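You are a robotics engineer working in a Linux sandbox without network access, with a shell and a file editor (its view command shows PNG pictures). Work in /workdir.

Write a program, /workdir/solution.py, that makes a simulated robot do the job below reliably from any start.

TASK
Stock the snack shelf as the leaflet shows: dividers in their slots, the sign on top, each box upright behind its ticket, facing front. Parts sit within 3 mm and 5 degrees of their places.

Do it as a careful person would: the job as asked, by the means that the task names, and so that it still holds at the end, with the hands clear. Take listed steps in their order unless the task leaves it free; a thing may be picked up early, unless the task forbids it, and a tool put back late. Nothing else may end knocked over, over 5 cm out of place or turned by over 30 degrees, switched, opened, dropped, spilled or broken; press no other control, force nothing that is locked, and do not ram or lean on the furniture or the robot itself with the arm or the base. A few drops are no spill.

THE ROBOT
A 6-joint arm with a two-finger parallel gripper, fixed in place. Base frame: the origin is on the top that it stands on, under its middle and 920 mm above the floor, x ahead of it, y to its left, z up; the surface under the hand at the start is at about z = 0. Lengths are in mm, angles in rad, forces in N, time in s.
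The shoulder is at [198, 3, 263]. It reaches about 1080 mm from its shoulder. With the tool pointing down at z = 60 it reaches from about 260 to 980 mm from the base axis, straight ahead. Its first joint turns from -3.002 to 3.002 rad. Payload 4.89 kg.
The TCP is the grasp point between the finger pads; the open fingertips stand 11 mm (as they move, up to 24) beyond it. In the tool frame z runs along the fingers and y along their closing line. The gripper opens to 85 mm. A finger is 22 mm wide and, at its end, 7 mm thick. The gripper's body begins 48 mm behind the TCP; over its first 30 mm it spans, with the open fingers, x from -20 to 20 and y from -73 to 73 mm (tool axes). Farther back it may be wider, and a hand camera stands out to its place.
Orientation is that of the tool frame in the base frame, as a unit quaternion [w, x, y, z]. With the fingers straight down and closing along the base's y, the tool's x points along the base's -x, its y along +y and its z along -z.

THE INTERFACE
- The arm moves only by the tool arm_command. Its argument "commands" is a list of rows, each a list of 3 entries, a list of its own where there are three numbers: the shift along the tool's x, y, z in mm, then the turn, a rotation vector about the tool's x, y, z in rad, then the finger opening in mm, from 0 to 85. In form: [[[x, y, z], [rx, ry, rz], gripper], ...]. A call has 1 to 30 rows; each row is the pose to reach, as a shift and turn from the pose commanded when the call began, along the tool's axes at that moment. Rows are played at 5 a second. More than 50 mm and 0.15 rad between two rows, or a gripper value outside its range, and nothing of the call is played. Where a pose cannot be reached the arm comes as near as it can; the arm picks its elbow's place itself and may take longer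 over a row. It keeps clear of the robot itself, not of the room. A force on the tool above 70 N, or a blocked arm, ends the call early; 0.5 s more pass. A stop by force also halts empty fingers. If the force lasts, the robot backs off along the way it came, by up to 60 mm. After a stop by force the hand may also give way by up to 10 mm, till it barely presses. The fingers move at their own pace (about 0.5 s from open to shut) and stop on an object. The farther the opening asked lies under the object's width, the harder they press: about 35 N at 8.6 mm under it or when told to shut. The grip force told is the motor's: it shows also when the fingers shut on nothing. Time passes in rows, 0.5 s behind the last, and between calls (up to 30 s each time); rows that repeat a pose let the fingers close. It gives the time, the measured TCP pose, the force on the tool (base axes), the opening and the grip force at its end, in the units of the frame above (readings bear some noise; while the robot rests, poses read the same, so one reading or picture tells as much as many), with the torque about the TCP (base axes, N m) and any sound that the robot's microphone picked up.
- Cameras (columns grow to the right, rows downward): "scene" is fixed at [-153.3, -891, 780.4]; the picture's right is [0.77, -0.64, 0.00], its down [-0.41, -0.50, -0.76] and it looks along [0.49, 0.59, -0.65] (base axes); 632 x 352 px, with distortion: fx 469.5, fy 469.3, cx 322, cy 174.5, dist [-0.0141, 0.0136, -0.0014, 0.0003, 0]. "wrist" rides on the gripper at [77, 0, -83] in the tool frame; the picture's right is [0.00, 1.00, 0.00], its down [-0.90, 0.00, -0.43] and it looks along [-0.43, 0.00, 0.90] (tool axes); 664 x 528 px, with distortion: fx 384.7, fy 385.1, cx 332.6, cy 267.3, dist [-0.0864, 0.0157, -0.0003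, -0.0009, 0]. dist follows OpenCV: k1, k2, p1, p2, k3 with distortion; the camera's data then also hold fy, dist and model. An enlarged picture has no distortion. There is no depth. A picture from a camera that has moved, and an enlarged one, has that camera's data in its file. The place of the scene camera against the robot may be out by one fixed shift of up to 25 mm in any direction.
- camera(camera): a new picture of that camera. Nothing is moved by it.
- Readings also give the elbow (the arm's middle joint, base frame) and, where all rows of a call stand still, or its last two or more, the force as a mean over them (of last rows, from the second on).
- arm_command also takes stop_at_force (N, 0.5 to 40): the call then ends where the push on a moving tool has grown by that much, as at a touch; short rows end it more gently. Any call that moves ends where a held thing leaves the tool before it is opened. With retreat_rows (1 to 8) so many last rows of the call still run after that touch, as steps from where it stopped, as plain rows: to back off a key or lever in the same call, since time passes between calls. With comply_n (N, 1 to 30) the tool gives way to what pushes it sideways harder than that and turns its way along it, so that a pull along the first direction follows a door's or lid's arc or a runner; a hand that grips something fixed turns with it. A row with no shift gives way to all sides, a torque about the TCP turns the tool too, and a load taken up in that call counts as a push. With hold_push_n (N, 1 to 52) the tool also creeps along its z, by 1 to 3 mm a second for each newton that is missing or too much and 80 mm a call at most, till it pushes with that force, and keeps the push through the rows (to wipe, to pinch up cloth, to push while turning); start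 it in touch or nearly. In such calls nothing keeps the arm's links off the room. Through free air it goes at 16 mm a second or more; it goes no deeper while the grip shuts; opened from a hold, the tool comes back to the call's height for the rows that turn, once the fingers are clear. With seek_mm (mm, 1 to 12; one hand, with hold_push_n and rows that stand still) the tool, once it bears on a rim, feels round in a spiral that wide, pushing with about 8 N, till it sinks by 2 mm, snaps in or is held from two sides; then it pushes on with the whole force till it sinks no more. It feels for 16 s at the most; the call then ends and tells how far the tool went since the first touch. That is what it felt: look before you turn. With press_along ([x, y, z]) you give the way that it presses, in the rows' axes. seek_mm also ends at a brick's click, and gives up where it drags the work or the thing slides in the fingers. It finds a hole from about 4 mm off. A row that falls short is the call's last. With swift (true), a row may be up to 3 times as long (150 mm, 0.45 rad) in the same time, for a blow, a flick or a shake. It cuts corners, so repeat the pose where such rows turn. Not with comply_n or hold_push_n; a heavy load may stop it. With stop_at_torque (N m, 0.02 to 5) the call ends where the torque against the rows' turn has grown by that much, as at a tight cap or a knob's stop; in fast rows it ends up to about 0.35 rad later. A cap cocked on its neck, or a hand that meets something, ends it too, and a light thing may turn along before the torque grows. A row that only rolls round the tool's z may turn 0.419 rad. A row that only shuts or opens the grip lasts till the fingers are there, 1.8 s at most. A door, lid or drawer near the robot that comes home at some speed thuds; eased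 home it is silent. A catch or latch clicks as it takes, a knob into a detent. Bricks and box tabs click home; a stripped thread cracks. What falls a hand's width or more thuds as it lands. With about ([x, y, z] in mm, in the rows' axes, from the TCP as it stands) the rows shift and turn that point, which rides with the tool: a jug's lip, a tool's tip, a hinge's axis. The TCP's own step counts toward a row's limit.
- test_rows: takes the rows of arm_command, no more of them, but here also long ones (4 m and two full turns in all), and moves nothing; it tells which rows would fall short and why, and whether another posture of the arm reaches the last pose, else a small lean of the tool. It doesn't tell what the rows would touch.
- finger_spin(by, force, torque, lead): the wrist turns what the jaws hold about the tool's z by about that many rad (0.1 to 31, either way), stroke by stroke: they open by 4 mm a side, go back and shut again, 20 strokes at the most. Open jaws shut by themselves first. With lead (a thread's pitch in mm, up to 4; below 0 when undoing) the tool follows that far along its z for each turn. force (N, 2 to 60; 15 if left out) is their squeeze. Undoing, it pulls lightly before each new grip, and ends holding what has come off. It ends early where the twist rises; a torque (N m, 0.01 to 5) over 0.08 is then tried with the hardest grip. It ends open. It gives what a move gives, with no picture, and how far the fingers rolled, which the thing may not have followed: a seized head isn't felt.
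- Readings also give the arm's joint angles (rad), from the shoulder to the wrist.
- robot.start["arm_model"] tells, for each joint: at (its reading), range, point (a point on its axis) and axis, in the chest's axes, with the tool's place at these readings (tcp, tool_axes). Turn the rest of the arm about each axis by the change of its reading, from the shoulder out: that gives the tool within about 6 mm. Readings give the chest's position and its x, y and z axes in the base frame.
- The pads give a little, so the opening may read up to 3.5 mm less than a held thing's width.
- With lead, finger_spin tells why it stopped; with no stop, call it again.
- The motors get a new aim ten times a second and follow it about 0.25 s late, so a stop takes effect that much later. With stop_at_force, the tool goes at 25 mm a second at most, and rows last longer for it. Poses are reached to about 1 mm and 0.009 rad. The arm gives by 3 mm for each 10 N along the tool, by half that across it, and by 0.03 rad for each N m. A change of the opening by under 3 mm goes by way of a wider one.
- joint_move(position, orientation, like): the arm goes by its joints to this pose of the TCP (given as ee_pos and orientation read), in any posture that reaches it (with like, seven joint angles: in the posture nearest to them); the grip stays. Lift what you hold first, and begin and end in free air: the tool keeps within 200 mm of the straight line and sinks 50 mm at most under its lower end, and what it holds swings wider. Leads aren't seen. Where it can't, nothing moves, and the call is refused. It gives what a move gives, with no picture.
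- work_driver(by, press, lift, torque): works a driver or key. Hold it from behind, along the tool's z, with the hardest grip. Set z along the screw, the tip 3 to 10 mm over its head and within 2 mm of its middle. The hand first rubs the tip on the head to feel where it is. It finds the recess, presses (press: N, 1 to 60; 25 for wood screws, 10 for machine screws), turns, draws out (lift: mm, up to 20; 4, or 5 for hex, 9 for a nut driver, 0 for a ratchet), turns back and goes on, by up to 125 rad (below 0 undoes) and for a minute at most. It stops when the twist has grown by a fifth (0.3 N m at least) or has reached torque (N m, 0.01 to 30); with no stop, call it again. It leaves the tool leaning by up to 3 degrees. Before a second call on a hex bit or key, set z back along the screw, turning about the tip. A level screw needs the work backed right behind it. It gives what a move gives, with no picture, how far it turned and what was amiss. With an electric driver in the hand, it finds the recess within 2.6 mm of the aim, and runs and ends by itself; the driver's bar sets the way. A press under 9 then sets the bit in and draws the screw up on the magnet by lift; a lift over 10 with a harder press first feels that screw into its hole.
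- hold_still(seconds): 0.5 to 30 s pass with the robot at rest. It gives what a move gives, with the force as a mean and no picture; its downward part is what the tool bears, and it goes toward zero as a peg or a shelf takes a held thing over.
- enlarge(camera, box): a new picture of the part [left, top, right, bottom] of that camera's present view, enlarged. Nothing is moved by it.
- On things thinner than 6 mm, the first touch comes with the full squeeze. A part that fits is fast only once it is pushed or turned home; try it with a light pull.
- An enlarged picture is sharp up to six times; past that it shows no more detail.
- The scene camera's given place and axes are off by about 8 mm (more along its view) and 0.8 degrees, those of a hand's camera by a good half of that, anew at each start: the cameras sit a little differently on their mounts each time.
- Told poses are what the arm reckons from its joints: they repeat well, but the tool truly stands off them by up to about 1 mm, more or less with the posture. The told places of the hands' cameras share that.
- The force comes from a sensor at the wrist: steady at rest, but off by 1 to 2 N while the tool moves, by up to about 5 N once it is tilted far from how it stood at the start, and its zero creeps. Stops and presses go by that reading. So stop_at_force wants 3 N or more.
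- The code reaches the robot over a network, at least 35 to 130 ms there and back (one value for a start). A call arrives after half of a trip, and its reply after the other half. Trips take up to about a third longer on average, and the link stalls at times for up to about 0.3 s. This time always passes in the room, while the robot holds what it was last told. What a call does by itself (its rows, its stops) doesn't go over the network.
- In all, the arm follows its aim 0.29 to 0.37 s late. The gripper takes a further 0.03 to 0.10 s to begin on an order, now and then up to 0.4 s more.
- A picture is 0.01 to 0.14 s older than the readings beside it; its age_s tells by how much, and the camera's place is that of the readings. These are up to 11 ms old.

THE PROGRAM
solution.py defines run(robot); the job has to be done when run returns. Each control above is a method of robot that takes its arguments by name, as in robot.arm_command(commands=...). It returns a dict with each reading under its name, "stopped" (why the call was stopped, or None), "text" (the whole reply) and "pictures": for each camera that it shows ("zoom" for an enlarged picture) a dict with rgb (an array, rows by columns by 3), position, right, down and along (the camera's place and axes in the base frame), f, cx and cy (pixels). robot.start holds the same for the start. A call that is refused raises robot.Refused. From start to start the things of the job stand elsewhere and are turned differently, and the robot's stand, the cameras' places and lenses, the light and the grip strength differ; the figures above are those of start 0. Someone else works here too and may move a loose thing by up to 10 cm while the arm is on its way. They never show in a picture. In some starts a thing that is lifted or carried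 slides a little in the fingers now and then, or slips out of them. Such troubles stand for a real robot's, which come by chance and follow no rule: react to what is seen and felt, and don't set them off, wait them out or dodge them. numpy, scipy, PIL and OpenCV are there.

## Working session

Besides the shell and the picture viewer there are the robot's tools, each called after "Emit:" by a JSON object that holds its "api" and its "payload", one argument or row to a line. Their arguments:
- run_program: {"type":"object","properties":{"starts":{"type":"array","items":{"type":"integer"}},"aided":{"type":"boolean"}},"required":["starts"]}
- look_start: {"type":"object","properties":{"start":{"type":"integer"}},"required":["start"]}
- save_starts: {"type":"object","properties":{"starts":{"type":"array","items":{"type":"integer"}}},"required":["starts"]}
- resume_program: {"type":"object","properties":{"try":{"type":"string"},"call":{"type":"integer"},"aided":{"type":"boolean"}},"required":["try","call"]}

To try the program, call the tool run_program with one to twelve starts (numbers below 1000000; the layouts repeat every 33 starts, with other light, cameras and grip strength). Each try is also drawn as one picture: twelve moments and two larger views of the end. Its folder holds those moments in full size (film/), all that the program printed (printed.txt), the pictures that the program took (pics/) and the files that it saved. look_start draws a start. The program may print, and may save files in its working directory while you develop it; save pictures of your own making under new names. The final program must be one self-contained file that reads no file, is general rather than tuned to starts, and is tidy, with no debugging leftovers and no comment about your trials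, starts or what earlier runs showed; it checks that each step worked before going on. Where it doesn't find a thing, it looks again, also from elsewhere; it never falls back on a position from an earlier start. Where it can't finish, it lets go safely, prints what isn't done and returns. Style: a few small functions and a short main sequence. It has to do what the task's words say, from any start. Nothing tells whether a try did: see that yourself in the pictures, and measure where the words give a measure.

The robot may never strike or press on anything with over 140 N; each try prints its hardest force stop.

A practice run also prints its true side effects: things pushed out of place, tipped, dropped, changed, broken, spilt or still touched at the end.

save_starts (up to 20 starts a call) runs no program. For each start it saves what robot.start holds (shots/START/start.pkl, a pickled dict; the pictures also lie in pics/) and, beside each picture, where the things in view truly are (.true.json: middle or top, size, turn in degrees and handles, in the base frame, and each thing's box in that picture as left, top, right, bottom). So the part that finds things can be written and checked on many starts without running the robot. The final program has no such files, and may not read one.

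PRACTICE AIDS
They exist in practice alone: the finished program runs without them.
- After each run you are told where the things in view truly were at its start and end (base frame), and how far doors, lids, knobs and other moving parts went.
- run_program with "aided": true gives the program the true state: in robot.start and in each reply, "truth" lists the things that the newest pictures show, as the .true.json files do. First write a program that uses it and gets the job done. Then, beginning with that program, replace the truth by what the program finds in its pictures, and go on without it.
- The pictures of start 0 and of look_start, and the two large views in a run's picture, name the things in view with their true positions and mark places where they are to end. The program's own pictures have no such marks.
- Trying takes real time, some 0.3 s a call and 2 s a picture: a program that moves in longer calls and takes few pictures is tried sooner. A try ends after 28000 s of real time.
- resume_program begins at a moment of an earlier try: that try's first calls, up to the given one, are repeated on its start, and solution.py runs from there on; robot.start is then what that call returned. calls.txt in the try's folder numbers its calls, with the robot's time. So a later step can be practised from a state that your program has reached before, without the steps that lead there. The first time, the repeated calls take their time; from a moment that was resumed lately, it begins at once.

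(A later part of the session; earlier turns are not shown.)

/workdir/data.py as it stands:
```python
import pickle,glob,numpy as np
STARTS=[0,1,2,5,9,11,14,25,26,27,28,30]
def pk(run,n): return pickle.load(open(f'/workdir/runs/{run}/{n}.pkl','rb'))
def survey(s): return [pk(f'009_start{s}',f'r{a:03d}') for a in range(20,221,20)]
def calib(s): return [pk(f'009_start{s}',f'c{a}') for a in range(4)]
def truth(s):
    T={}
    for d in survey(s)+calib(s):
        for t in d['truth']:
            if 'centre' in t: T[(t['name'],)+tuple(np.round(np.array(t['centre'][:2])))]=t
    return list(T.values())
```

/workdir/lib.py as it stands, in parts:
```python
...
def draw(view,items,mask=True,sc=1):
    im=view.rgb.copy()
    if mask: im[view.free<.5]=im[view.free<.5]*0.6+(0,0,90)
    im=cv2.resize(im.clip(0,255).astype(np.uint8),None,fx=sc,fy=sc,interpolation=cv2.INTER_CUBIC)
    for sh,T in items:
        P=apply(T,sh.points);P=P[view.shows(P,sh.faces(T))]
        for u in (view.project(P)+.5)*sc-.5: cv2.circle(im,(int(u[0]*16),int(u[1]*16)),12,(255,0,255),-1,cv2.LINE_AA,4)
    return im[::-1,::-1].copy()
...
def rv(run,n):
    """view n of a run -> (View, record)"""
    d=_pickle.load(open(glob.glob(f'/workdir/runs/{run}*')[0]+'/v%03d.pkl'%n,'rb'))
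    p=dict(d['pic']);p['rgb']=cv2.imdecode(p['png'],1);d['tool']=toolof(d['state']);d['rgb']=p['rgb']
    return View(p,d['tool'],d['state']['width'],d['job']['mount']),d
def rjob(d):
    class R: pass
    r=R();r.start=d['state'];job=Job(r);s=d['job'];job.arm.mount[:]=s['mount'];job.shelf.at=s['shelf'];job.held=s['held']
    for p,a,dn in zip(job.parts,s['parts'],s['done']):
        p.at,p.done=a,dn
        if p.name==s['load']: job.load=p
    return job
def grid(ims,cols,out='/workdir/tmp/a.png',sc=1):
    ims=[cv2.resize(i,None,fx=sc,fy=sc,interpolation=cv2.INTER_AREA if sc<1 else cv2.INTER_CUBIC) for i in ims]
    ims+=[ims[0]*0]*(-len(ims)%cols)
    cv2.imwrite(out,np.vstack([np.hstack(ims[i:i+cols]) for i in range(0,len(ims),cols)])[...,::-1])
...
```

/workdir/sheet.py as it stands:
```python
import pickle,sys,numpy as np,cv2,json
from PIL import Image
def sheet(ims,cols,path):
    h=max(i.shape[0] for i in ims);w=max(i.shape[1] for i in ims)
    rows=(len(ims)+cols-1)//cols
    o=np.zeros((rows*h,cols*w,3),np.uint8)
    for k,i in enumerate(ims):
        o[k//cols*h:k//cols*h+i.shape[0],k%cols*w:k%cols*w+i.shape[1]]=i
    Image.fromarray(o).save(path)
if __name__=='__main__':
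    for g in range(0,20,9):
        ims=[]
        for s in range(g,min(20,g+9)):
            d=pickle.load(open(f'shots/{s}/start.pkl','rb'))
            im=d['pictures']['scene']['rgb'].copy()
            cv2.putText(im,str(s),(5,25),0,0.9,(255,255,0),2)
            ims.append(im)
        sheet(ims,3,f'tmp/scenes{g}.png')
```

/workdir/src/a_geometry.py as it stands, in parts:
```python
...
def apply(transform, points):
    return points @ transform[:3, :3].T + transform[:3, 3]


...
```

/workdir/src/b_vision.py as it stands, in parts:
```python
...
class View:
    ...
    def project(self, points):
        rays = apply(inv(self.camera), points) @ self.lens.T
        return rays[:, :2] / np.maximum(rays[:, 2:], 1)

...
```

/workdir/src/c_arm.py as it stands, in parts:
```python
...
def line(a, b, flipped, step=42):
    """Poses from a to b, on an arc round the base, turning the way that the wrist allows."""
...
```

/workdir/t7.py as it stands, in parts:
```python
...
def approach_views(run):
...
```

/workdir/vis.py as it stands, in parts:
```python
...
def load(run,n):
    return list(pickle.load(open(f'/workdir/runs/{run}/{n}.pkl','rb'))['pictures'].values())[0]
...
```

```bash
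cd /workdir && cat lib.py t7.py t8.py sim.py lg.sh; ls runs; nproc
```

```text
import glob,time
exec(''.join(open(f).read() for f in sorted(glob.glob('/workdir/src/[a-d]_*.py'))))
from sheet import sheet
from data import *
def toolof(o): return frame(Rotation.from_quat(o['orientation'],scalar_first=True),o['ee_pos'])
def mkview(d,mount):
    o=d['state'];return View(list(d['pictures'].values())[0],toolof(o),o['width'],mount)
def draw(view,items,mask=True,sc=1):
    im=view.rgb.copy()
    if mask: im[view.free<.5]=im[view.free<.5]*0.6+(0,0,90)
    im=cv2.resize(im.clip(0,255).astype(np.uint8),None,fx=sc,fy=sc,interpolation=cv2.INTER_CUBIC)
    for sh,T in items:
        P=apply(T,sh.points);P=P[view.shows(P,sh.faces(T))]
        for u in (view.project(P)+.5)*sc-.5: cv2.circle(im,(int(u[0]*16),int(u[1]*16)),12,(255,0,255),-1,cv2.LINE_AA,4)
    return im[::-1,::-1].copy()
def tpose(t):
    c=t['centre']
    if 'stepped' in t['name']: return pose(c[0],c[1],0,t['yaw'])
    return pose(c[0],c[1],t['foot_top_z'][1],t['yaw']+(90 if 'divider' in t['name'] else 0))
np.set_printoptions(precision=2,suppress=True,linewidth=170)
import pickle as _pickle
def rv(run,n):
    """view n of a run -> (View, record)"""
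    d=_pickle.load(open(glob.glob(f'/workdir/runs/{run}*')[0]+'/v%03d.pkl'%n,'rb'))
    p=dict(d['pic']);p['rgb']=cv2.imdecode(p['png'],1);d['tool']=toolof(d['state']);d['rgb']=p['rgb']
    return View(p,d['tool'],d['state']['width'],d['job']['mount']),d
def rjob(d):
    class R: pass
    r=R();r.start=d['state'];job=Job(r);s=d['job'];job.arm.mount[:]=s['mount'];job.shelf.at=s['shelf'];job.held=s['held']
    for p,a,dn in zip(job.parts,s['parts'],s['done']):
        p.at,p.done=a,dn
        if p.name==s['load']: job.load=p
    return job
def grid(ims,cols,out='/workdir/tmp/a.png',sc=1):
    ims=[cv2.resize(i,None,fx=sc,fy=sc,interpolation=cv2.INTER_AREA if sc<1 else cv2.INTER_CUBIC) for i in ims]
    ims+=[ims[0]*0]*(-len(ims)%cols)
    cv2.imwrite(out,np.vstack([np.hstack(ims[i:i+cols]) for i in range(0,len(ims),cols)])[...,::-1])
def show(run,ns,cols=3,sc=1,box=None):
    ims=[]
    for n in ns:
        im=rv(run,n)[1]['rgb'][::-1,::-1].copy()
        if box: im=im[box[1]:box[3],box[0]:box[2]].copy()
        cv2.putText(im,str(n),(4,18),0,.6,(255,255,0),2);ims.append(im)
    grid(ims,cols,sc=sc)
def crop(view,items,centre,half=60,sc=5,mask=False):
    im=draw(view,items,mask,sc)[::-1,::-1]
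    u,v=(view.project(np.array([centre],float))[0]*sc).astype(int);h=half*sc
    return cv2.copyMakeBorder(im,h,h,h,h,0)[v:v+2*h,u:u+2*h][::-1,::-1].copy()
from lib import *
import re
def approach_views(run):
    out=[];name='';lines=open(f'runs/{run}/log.txt').read().split('\n')
    for i,l in enumerate(lines):
        if l.startswith('== '): name=l[3:l.index(' (')] if ' (' in l else l[3:].split(' None')[0]
        m=re.match(r'\s+#\d+ view (\d+)',l)
        if m:
            nxt=[x for x in lines[i+1:i+8] if 'TRUTH' not in x and 'held truth' not in x]
            if nxt and 'fit ' in nxt[0]: out.append((name,int(m.group(1)),nxt[0].split()[1]))
    return out
if __name__=='__main__':
  ims=[]
  for run in ['014_start5','014_start4']:
    seen=set()
    for name,n,kind in approach_views(run):
        if kind!='sightings' or 'divider' in name or name=='sign' or name in seen: continue
        seen.add(name);v,d=rv(run,n);j=rjob(d);p=[p for p in j.parts if p.name==name][0]
        tr=[tpose(t) for t in d['truth'] if name[:3] in t['name'] and 'yaw' in t]
        w,_,h=p.size;sh=Shape([block(-w/2,w/2,-15,15,-h,0)])
        T,sup=fit(sh,tr[0] if tr else p.at,[v],(1,1,.3,0,0,1),(1.5,1))
        print(run,name,n,offset(tr[0],T) if tr else None,sup)
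        gx,gy=np.meshgrid(np.arange(-50,50,.125),np.arange(20,-20,-.125))
        px=v.project(apply(T,np.c_[gx.ravel(),gy.ravel(),0*gx.ravel()])).reshape(*gx.shape,2)
        im=sample(v.rgb,px).clip(0,255).astype(np.uint8)
        lum=im.min(2).astype(float);lab=(lum>0.5*(np.percentile(lum,97)+np.median(lum)))&(abs(gx)<w/2-1.2)&(abs(gy)<13)
        lab=cv2.morphologyEx(lab.astype(np.uint8),cv2.MORPH_OPEN,np.ones((13,13)));lab=cv2.morphologyEx(lab,cv2.MORPH_CLOSE,np.ones((31,31)))
        nl,L,st,_=cv2.connectedComponentsWithStats(lab)
        if nl>1:
            k=1+st[1:,4].argmax();m=L==k;print('    label x %.1f %.1f y %.1f %.1f'%(gx[m].min(),gx[m].max(),gy[m].min(),gy[m].max()),'w',w,'frac %.3f %.3f'%(gx[m].min()/w,gx[m].max()/w))
        for x in range(-50,50,10): im[:8,(x+50)*8]=(255,0,0)
        for x in (-w/2,w/2): im[:30,int((x+50)*8)]=(255,0,255)
        ims.append(im)
  grid(ims,4,sc=.6)
from lib import *
from t7 import approach_views
import copy
def only(sh,m):
    s=copy.copy(sh);s.points,s.ways=sh.points[m],sh.ways[m];return s
full=Shape([block(-17,17,-2,2,-52,0)],1.4);P,W=full.points,full.ways
corner=(abs(P[:,0])>14.9)&(P[:,2]>-2.1)
top=Shape([block(-17,17,-2,2,-38,0)],1.4);Q=top.points
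bev=Shape([block(-16.8,16.8,-1.8,1.8,-52,0)],1.4);B=bev.points
S=dict(full=full,up=only(full,P[:,2]>-36),upc=only(full,(P[:,2]>-36)&~corner),top=top,bev=only(bev,(B[:,2]>-36)&~((abs(B[:,0])>14.9)&(B[:,2]>-2.1))))
for run in ['014_start4','014_start5','013_start5','011_start4']:
  res={k:[] for k in S}
  for name,n,kind in approach_views(run):
    if 'divider' not in name or kind!='sightings': continue
    v,d=rv(run,n);j=rjob(d);p=[p for p in j.parts if p.name==name][0]
    tr=[tpose(t) for t in d['truth'] if 'divider' in t['name'] and t['tilt']<3 and norm(t['centre'][:2]-p.at[:2,3])<8]
    if not tr: continue
    T=tr[0]
    if apply(inv(T),v.camera[:3,3])[0]<0: T=T@HALF_TURN
    sg=np.sign(apply(inv(T),v.camera[:3,3])[1])
    for k,sh in S.items():
        w,sup=fit(sh,T@pose(1,-.5),[v],(3,3,.3,0,0,4),others=j.screens(p));e=offset(T,w);res[k].append([e[0],e[1]*sg,e[2],e[5],sup])
  for k in S: r=np.array(res[k]);print(run,k,len(r),r.mean(0),r.std(0))
"""offline kinematic rehearsal of the planner on the saved worlds"""
from lib import *
import pickle,sys
def rehearse(s):
    S,P=pickle.load(open(f'tmp/world{s}.pkl','rb'))
    class R: pass
    r=R();r.start=survey(s)[0]['state'];job=Job(r);job.shelf.at=S;arm=job.arm
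    for p,a in zip(job.parts,P): p.at=a
    arm.allows=lambda path:True
    def follow(path,**k): arm.tool=path[-1];arm.width=max(arm.opening,job.load.size[1] if job.load else 0)
    arm.follow=follow
    def flip(): arm.flipped=not arm.flipped
    arm.flip_wrist=flip;arm.look=lambda:None
    arm.tool=overhead(470,0);out=[]
    for p in job.parts:
        t0=time.time()
        if p.at is None: p.at=job.seat(p,0);out.append(p.name[:3]+':unseen');continue
        try:
            st='plan';plan=job.plan(p);st='wrist';job.set_wrist(plan.flipped);st='look';job.look_at(p,p.at@plan.pick)
            arm.tool=raised(p.at@plan.pick,25);job.load,job.held=p,plan.held;arm.opening=arm.width=p.size[1]
            st='carry';job.travel(job.hover(p,plan.lean,plan.held));arm.tool=job.seat(p,plan.lean)@inv(plan.held)
            job.release();st='verify';job.look_at(p,p.at@inv(plan.held))
            tip=apply(inv(plan.held),np.array([0,0,fingertip(p.size[1])]));tl=offset(DOWN,inv(plan.held) if inv(plan.held)[1,1]>0 else HALF_TURN@inv(plan.held))[4]
            out.append('%s:%sd%.0f%s%s'%(p.name[:3],'F' if plan.flipped else '',-tip[2],'t%.0f'%tl if abs(tl)>1 else '','l%d'%plan.lean if plan.lean else '')+('(%.0fs)'%(time.time()-t0) if time.time()-t0>4 else ''))
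        except Trouble as e:
            out.append('\033[0m**%s:%s r=%.0f**'%(p.name[:3],st,norm(p.at[:2,3])));job.load=None;arm.tool=raised(arm.tool,to=200)
        p.at=job.seat(p,0)
    print(s,'(%.0f,%.0f)'%tuple(S[:2,3]),*out,flush=True)
for s in eval(sys.argv[1]): rehearse(s)
#!/bin/sh
# lg.sh RUN FROM TO : a compact piece of a log
sed -n "/^== $2/,/^== $3/p" runs/$1/log.txt | grep -v "^        err" | sed -e 's/stopped in row \([0-9]*\): the force on the tool changed.*/TOUCH \1/' -e 's/arm_c //' -e 's/  */ /g' | cut -c1-${4:-170}
002_start1
004_start4
005_start4
006_start4
007_start4
008_start4
009_start0
009_start1
009_start11
009_start14
009_start2
009_start25
009_start26
009_start27
009_start28
009_start30
009_start5
009_start9
010_start4
011_start4
012_start4
013_start2
013_start4
013_start5
014_start4
014_start5
015_start4
2
```

```bash
cd /workdir && ./lg.sh 014_start4 "fig" "alm" 200 | tail -40; ls runs/014_start4 | head; ls runs/014_start4/film
```

```text
 fit check_hold [ 0.6 -0.3 0.2 0. -2.9 0. ] support 0.24 (273.9 -40.9 184.6 | -93.0)
 fit track_shelf [ 0.2 -0.4 0. 0. -0. 0.2] support 0.81 (342.1 27.3 -0.2 | -92.8)
 #554 n=3 t=925 [275.3, -40.4, 175.8] F [0.8, -0.6, -0.7] w 23.1 6.8 
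 #555 n=24 t=926 [275.3, -40.4, 175.8] F [1.0, -0.5, -0.5] w 23.1 6.3 
Traceback (most recent call last):
 File "solution.py", line 978, in run
 try: _run(_Robot(robot))
 ~~~~^^^^^^^^^^^^^^^
 File "solution.py", line 885, in run
 job.stock(part)
 ~~~~~~~~~^^^^^^
 File "solution.py", line 956, in _st
 try: _stock(self, part)
 ~~~~~~^^^^^^^^^^^^
 File "solution.py", line 869, in stock
 self.put(part, plan)
 ~~~~~~~~^^^^^^^^^^^^
 File "solution.py", line 830, in put
 if self.lower(self.seat(part, plan.lean, self.track_shelf(view))):
 ~~~~~~~~~~^^^^^^^^^^^^^^^^^^^^^^^^^^^^^^^^^^^^^^^^^^^^^^^^^^^^
 File "solution.py", line 942, in g
 r = f(self, *a, **k)
 File "solution.py", line 820, in lower
 arm.follow(path, stop_at_force=6 if part.socket else 4)
 ~~~~~~~~~~^^^^^^^^^^^^^^^^^^^^^^^^^^^^^^^^^^^^^^^^^^^^^
 File "solution.py", line 942, in g
 r = f(self, *a, **k)
 File "solution.py", line 535, in follow
 stopped = self.read(self.robot.arm_command(commands=rows, **stops))
 ~~~~~~~~~~~~~~~~~~~~~~^^^^^^^^^^^^^^^^^^^^^^^^
 File "solution.py", line 910, in call
 o = getattr(s.r, name)(**kw); s.calls += 1
Refused: row 1 steps farther than a row can; nothing moved

END real 1476 cpu 74
calls.txt
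film
film.png
log.txt
pics
printed.txt
solution.py
v001.pkl
v002.pkl
v003.pkl
00_0s.png
01_24s.png
02_75s.png
03_131s.png
04_169s.png
05_221s.png
06_284s.png
07_356s.png
08_445s.png
09_612s.png
10_756s.png
11_926s.png
```

View /workdir/start0/pics/000_scene.png

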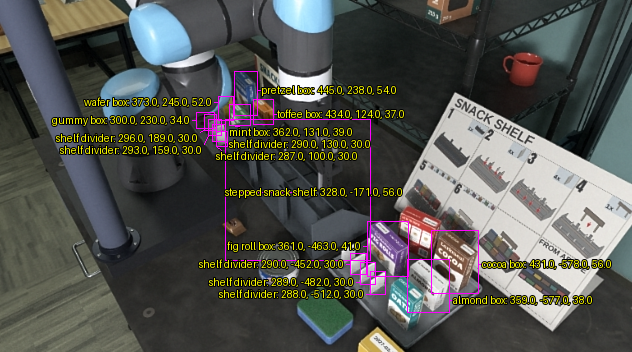

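```bash
cd /workdir && grep -n "fig" runs/014_start4/log.txt | head; tail -60 runs/014_start4/log.txt | head -36 | cut -c1-250; tail -5 runs/014_start4/calls.txt | cut -c1-600
```

```text
42:  spot back divider 1(290.7 -344.9 55.9 | -179.1) back divider 2(290.2 -315.4 56.0 | -178.7) back divider 3(288.8 -255.3 55.7 | -178.7) back divider 4(257.2 313.7 55.7 | -168.6) front divider 1(289.3 -285.3 55.9 | -178.9) front divider 2(247.1 372.8 55.8 | -169.0) front divider 3(262.0 284.3 55.7 | -167.9) front divider 4(252.3 343.2 55.7 | -169.6) sign(447.3 412.8 148.7 | -80.4) pretzels(378.7 459.1 104.0 | -81.2) wafers(307.8 447.0 99.9 | -83.1) cocoa(436.8 -404.1 108.1 | -86.9) oats(292.7 -419.1 96.1 | -87.1) cheese bites(434.0 -290.5 104.1 | -89.7) gummies(234.9 445.7 64.1 | -78.4) mints(326.9 334.7 74.2 | -79.0) toffee(397.8 346.7 70.0 | -78.1) fig rolls(361.9 -292.2 78.0 | -91.9) almonds(364.6 -406.1 72.0 | -88.1)
1045:== fig rolls (361.9 -292.2 78.0 | -91.9) real 1452 cpu 73
1064:      TRUTH fig roll box [361.0, -293.0, 41.0] -92.0 -> [362.0, -293.0, 65.0] -92.0 0
1069:      TRUTH fig roll box [362.0, -293.0, 65.0] -92.0 -> [279.0, -40.0, 147.0] -93.0 7
     fit sightings [-0.8  0.1 -0.1  0.  -0.  -1. ] support 0.73 (361.8 -293.0 77.9 | 88.3)
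   #545 arm_c n=2 t=912 [361.5, -292.7, 146.2] F [1.3, -1.5, 1.0] w 44.4 0.0  
        err [-0.3  0.2  0.1] [ 2. -0. -0.] dz
   #546 arm_c n=4 t=914 [362.2, -293.1, 114.5] F [1.0, -0.8, 1.1] w 44.4 0.0  
        err [ 0.4 -0.2  0.3] [-2. -2. -0.] dz
   #547 arm_c n=11 t=917 [361.7, -292.9, 69.6] F [0.2, -1.4, 0.6] w 44.4 0.2  
        err [-0.1 -0.   0.4] [ 2. -0. -0.] dz
   #548 arm_c n=3 t=918 [361.7, -292.9, 70.0] F [0.6, -1.1, 2.1] w 23.1 6.6  
        err [0.  0.  0.4] [-0.  0.  0.] dz
   #549 arm_c n=5 t=920 [361.6, -292.9, 94.3] F [0.4, -1.0, -1.7] w 23.1 6.7  
        err [-0.1  0.  -0.7] [-0.  0.  0.] dz
   #550 view 108
      held truth - belief [ 0.5 -0.1 -1. ] -92.0 0
      TRUTH fig roll box [361.0, -293.0, 41.0] -92.0 -> [362.0, -293.0, 65.0] -92.0 0
   #552 arm_c n=14 t=924 [275.3, -40.3, 175.8] F [0.7, -0.9, -0.6] w 23.1 6.5  
        err [-0.8  0.4  2.4] [0. 2. 0.] dz
   #553 view 109
      held truth - belief [ 0.3  0.4 -0.7] -93.0 7
      TRUTH fig roll box [362.0, -293.0, 65.0] -92.0 -> [279.0, -40.0, 147.0] -93.0 7
     fit check_hold [ 0.6 -0.3  0.2  0.  -2.9  0. ] support 0.24 (273.9 -40.9 184.6 | -93.0)
     fit track_shelf [ 0.2 -0.4  0.   0.  -0.   0.2] support 0.81 (342.1 27.3 -0.2 | -92.8)
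   #554 arm_c n=3 t=925 [275.3, -40.4, 175.8] F [0.8, -0.6, -0.7] w 23.1 6.8  
        err [-0.9 -0.4  0. ] [  0. -28.   2.] dz
   #555 arm_c n=24 t=926 [275.3, -40.4, 175.8] F [1.0, -0.5, -0.5] w 23.1 6.3  
Traceback (most recent call last):
  File "solution.py", line 978, in run
    try: _run(_Robot(robot))
         ~~~~^^^^^^^^^^^^^^^
  File "solution.py", line 885, in run
    job.stock(part)
    ~~~~~~~~~^^^^^^
  File "solution.py", line 956, in _st
    try: _stock(self, part)
         ~~~~~~^^^^^^^^^^^^
  File "solution.py", line 869, in stock
    self.put(part, plan)
551 920.0 s test_rows
552 923.5 s arm_command
553 923.6 s camera
554 924.9 s arm_command
555 925.8 s arm_command
```

View /workdir/runs/014_start4/film.png

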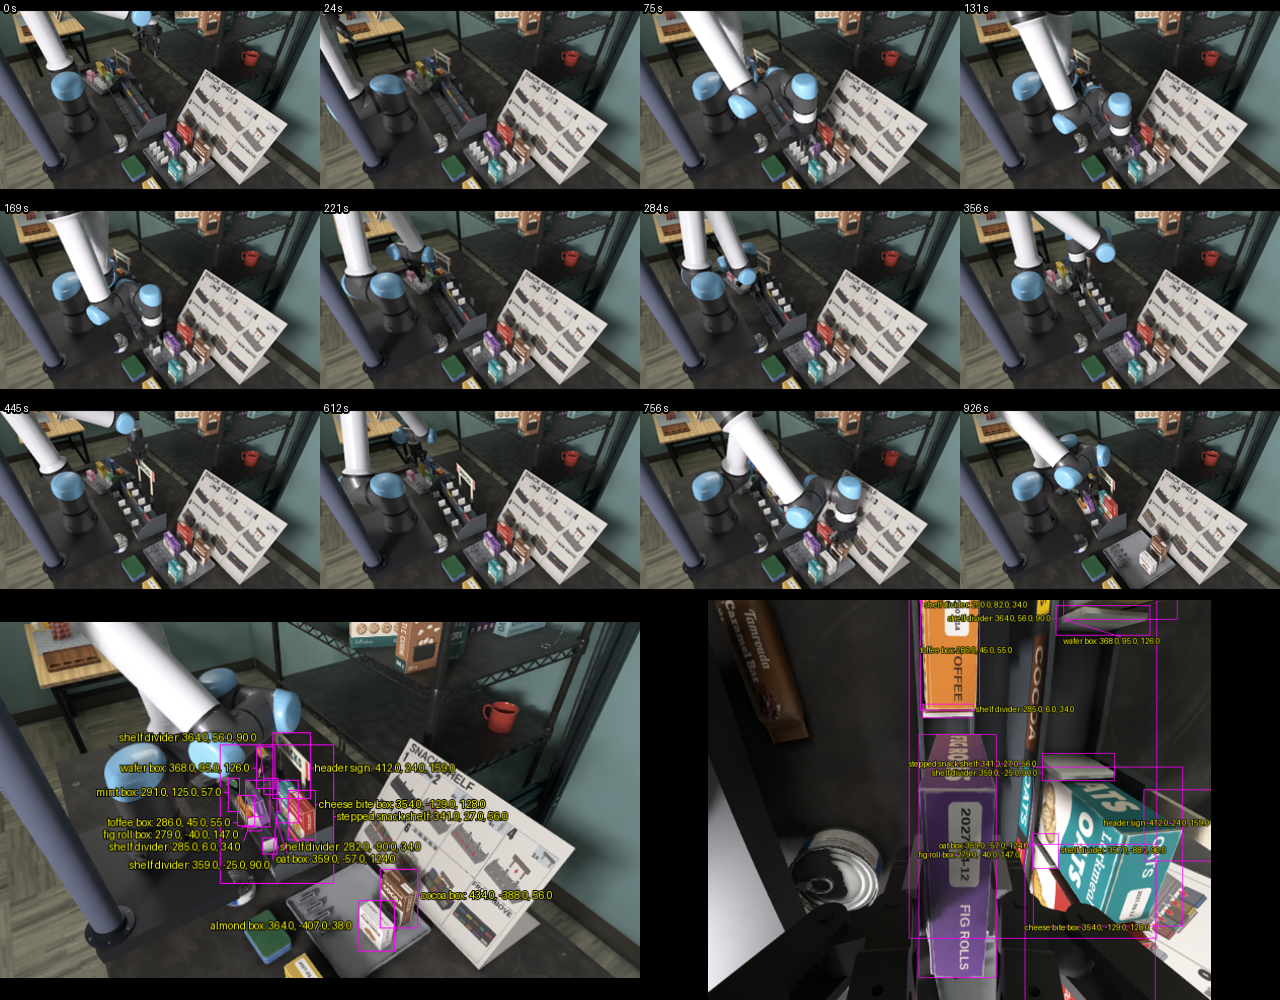

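```bash
cd /workdir && cat > tmp/x.py <<'E'
import sys;sys.path.insert(0,'/workdir')
from lib import *
from t7 import approach_views
a=approach_views('014_start5');print([(n[:7],k,w[:3]) for n,k,w in a])
ns=[k for n,k,w in a if w=='check_hold']
ims=[]
for n in ns[:2]+ns[8:12]:
    v,d=rv('014_start5',n);j=rjob(d)
    ims.append(draw(v,[(j.load.shape,d['tool']@j.held)]))
grid(ims,3,sc=.9)
E
python3 tmp/x.py
```

```text
[('', 13, 'fin'), ('back di', 14, 'sig'), ('back di', 16, 'che'), ('back di', 17, 'che'), ('back di', 18, 'ver'), ('back di', 19, 'sig'), ('back di', 22, 'sig'), ('back di', 23, 'sig'), ('back di', 24, 'sig'), ('back di', 26, 'che'), ('back di', 27, 'ver'), ('back di', 28, 'sig'), ('back di', 30, 'che'), ('back di', 31, 'ver'), ('back di', 32, 'sig'), ('back di', 34, 'che'), ('back di', 35, 'ver'), ('front d', 36, 'sig'), ('front d', 39, 'sig'), ('front d', 42, 'sig'), ('front d', 45, 'sig'), ('front d', 48, 'sig'), ('front d', 51, 'sig'), ('front d', 54, 'sig'), ('front d', 57, 'sig'), ('front d', 60, 'sig'), ('front d', 62, 'che'), ('front d', 63, 'ver'), ('front d', 64, 'sig'), ('front d', 66, 'che'), ('front d', 67, 'ver'), ('front d', 68, 'sig'), ('front d', 70, 'che'), ('front d', 71, 'ver'), ('sign', 72, 'sig'), ('sign', 73, 'sig'), ('sign', 75, 'che'), ('sign', 76, 'ver'), ('pretzel', 77, 'sig'), ('pretzel', 79, 'che'), ('pretzel', 80, 'che'), ('pretzel', 81, 'che'), ('pretzel', 82, 'che'), ('pretzel', 83, 'sig'), ('pretzel', 85, 'che'), ('pretzel', 86, 'che'), ('pretzel', 87, 'che'), ('pretzel', 88, 'che'), ('wafers', 89, 'sig'), ('wafers', 91, 'che'), ('wafers', 92, 'ver'), ('cocoa', 93, 'sig'), ('cocoa', 95, 'che'), ('cocoa', 96, 'che'), ('cocoa', 97, 'che'), ('cocoa', 98, 'che'), ('cocoa', 99, 'sig'), ('cocoa', 100, 'sig'), ('cocoa', 102, 'che'),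 ('cocoa', 103, 'che'), ('cocoa', 104, 'che'), ('cocoa', 105, 'che'), ('oats', 106, 'sig'), ('oats', 108, 'che'), ('oats', 109, 'ver'), ('cheese ', 110, 'sig'), ('cheese ', 112, 'che'), ('cheese ', 113, 'ver'), ('gummies', 114, 'sig'), ('gummies', 116, 'che'), ('gummies', 117, 'ver'), ('mints', 118, 'sig'), ('mints', 120, 'che'), ('mints', 121, 'ver'), ('toffee', 122, 'sig'), ('toffee', 124, 'che'), ('toffee', 125, 'ver'), ('fig rol', 126, 'sig'), ('fig rol', 127, 'sig'), ('fig rol', 129, 'che'), ('fig rol', 130, 'che'), ('fig rol', 131, 'che'), ('fig rol', 132, 'ver'), ('almonds', 133, 'sig'), ('almonds', 135, 'che'), ('almonds', 136, 'che'), ('almonds', 137, 'che'), ('almonds', 138, 'che'), ('almonds', 139, 'sig'), ('almonds', 140, 'sig'), ('almonds', 142, 'che'), ('almonds', 143, 'ver')]
```

View /workdir/tmp/a.png

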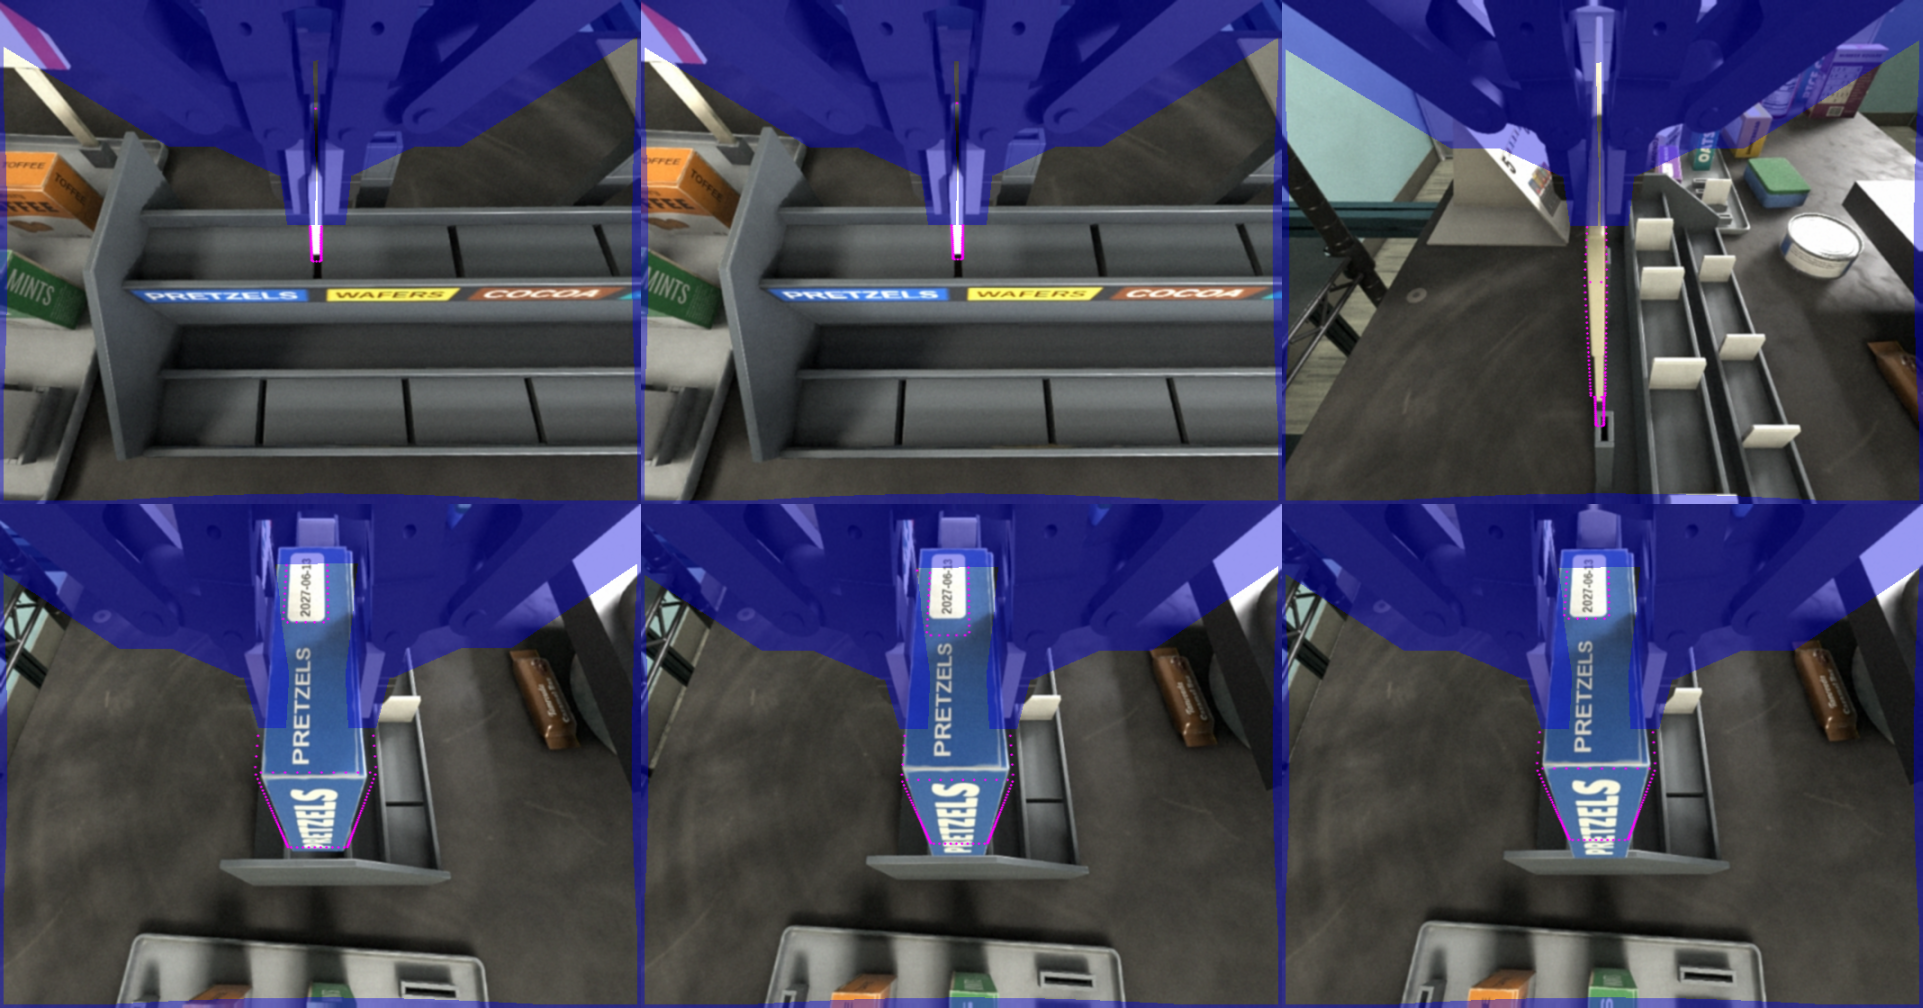

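```bash
cd /workdir && cat > tmp/x.py <<'E'
import sys;sys.path.insert(0,'/workdir')
from lib import *
from t7 import approach_views
ims=[]
for run,ns in (('014_start5',(15,16,25,26,61,62,74,75)),('014_start4',(15,16,19,20))):
  for n in ns:
    v,d=rv(run,n);j=rjob(d)
    if j.load is None: print(run,n,'none');continue
    T=d['tool']@j.held;w,_,h=j.load.size
    im=cv2.resize(v.rgb.clip(0,255).astype(np.uint8),None,fx=2,fy=2,interpolation=cv2.INTER_CUBIC)
    pts=[(s*w/2,0,-z) for s in (-1,1) for z in ((0,h) if w<100 else (0,50))]+([(x,0,-145) for x in (-76,-64,64,76)] if w>100 else [])
    for u in (v.project(apply(T,np.array(pts,float)))+.5)*2-.5:
        cv2.line(im,(int(u[0])+22,int(u[1])),(int(u[0])+50,int(u[1])),(255,0,255),1)
    im=im[::-1,::-1][:1050,635:785].copy();cv2.putText(im,str(n),(4,18),0,.6,(255,255,0),2);ims.append(im)
grid(ims,12)
E
python3 tmp/x.py
```

```text
(no output)
```

View /workdir/tmp/a.png

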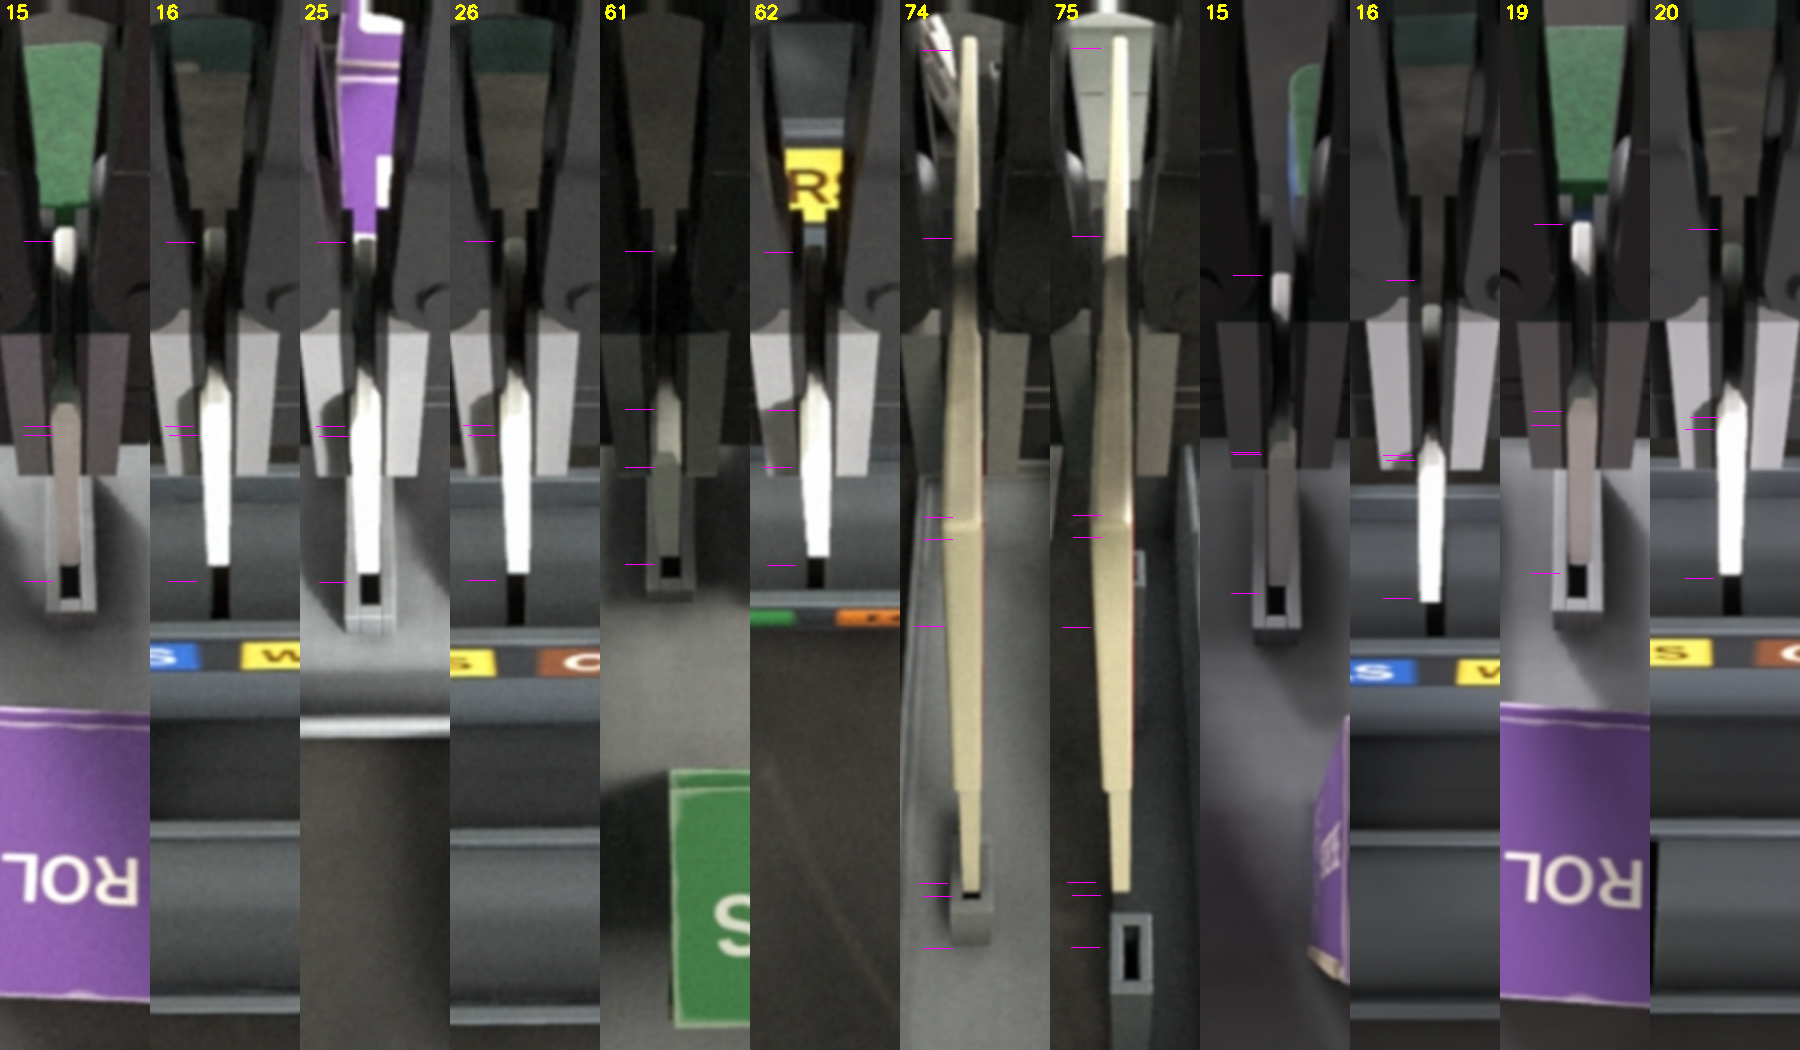

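```bash
cd /workdir && cat > tmp/x.py <<'E'
import sys;sys.path.insert(0,'/workdir')
from lib import *
ims=[]
for run,n in (('014_start5',73),('014_start5',76),('014_start5',72)):
    v,d=rv(run,n);j=rjob(d);p=j.parts[8]
    print([t for t in d['truth'] if 'sign' in t['name']], p.at[:3,3])
    ims.append(draw(v,[(p.shape,p.at)],False))
grid(ims,3,sc=.9)
E
python3 tmp/x.py; ./lg.sh 014_start5 sign pretz 150 | head -50
```

```text
[] [515.61 359.48 149.16]
[] [436.18 -16.74 178.01]
[] [514.86 348.49 149.27]
== sign (514.9 348.5 149.3 | -93.5) real 691 cpu 63
 plan flip False lean 0 pick [ 38.3 0. 9.1 0. -20. 0. ] at (514.9 348.5 149.3 | -93.5)
 #282 n=20 t=418 [441.3, 391.1, 214.4] F [0.4, 0.3, -0.4] w 60.8 0.0 
 #283 view 72
 fit sightings [ 2. -0.6 -0.1 -0. 0. 0.3] support 0.54 (515.6 359.5 149.2 | 86.8)
 fit sightings [-2. 0.6 -0.1 0. -0. 0.3] support 0.54 (515.6 359.5 149.2 | -93.2)
 plan flip False lean 0 pick [ 38.3 0. 9.1 0. -20. 0. ] at (515.6 359.5 149.2 | -93.2)
 #285 n=2 t=420 [439.7, 402.2, 215.5] F [1.0, 0.5, 0.3] w 60.8 0.1 
 #286 view 73
 fit sightings [ 1.2 -0.2 -0.1 -0. 0. 0.1] support 0.55 (515.9 359.2 149.1 | 86.8)
 fit sightings [-1.2 0.2 -0.1 0. -0. 0.1] support 0.55 (515.9 359.2 149.1 | -93.2)
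 #287 n=6 t=424 [518.4, 397.1, 215.2] F [0.5, 0.9, 0.0] w 17.9 0.0 
 #288 n=4 t=427 [517.8, 397.5, 184.9] F [0.8, 1.0, 0.1] w 17.9 0.0 
 #289 n=10 t=430 [517.7, 397.8, 140.3] F [0.9, 0.6, 0.1] w 17.9 0.1 
 #290 n=3 t=431 [517.7, 397.8, 140.4] F [0.6, 0.7, 0.7] w 3.9 23.2 
 #291 n=5 t=433 [517.6, 397.7, 165.1] F [1.0, 0.9, -0.4] w 3.9 23.2 
 #292 view 74
 #294 n=15 t=437 [440.3, 26.6, 269.0] F [0.9, 0.9, -0.7] w 3.9 23.0 
 #295 view 75
 fit check_hold [ 0.2 0.2 0.5 -0. -1.7 -0. ] support 0.63 (441.0 -11.9 278.9 | -89.2)
 fit track_shelf [ 0.2 -0.5 -0.1 -0. -0. -0.1] support 0.81 (368.6 -12.8 0.5 | -89.5)
 #296 n=3 t=438 [436.7, 26.9, 269.2] F [0.8, 1.1, -0.9] w 3.9 23.3 
 #297 n=24 t=441 [438.2, 26.2, 248.1] F [0.4, 1.5, 1.3] w 3.9 23.5 TOUCH 10
 SEEK clock: 456.1 | ee_pos: [435.8, 21.9, 168.8] | orientation: [0.12, 0.695, 0.699, -0.118] | contact_force: [1.0, 1.2, -0.2] | mean force: [0.72, 1
 #298 n=10 t=456 [435.8, 21.9, 168.8] F [1.0, 1.2, -0.2] w 3.9 23.0 
 lower True short [ 4.6 -1.9 -49.5 0.1 -1.1 -0.2]
 #299 n=3 t=458 [435.8, 21.9, 168.8] F [0.8, 0.7, 0.5] w 14.0 0.1 
 #300 n=5 t=459 [435.3, 21.4, 213.3] F [0.5, 0.9, -0.9] w 14.0 0.0 
 #302 n=3 t=461 [358.1, 21.0, 242.5] F [1.1, 1.0, -0.3] w 60.5 0.1 
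 #303 view 76
 fit verify [-1.1 0.2 -2.3 2.2 -1.1 -0.9] support 0.34 (438.8 -10.7 225.3 | -90.2)
!! TROUBLE sign it is not in its place
== pretzels (458.3 408.7 104.1 | -94.5) real 766 cpu 66
```

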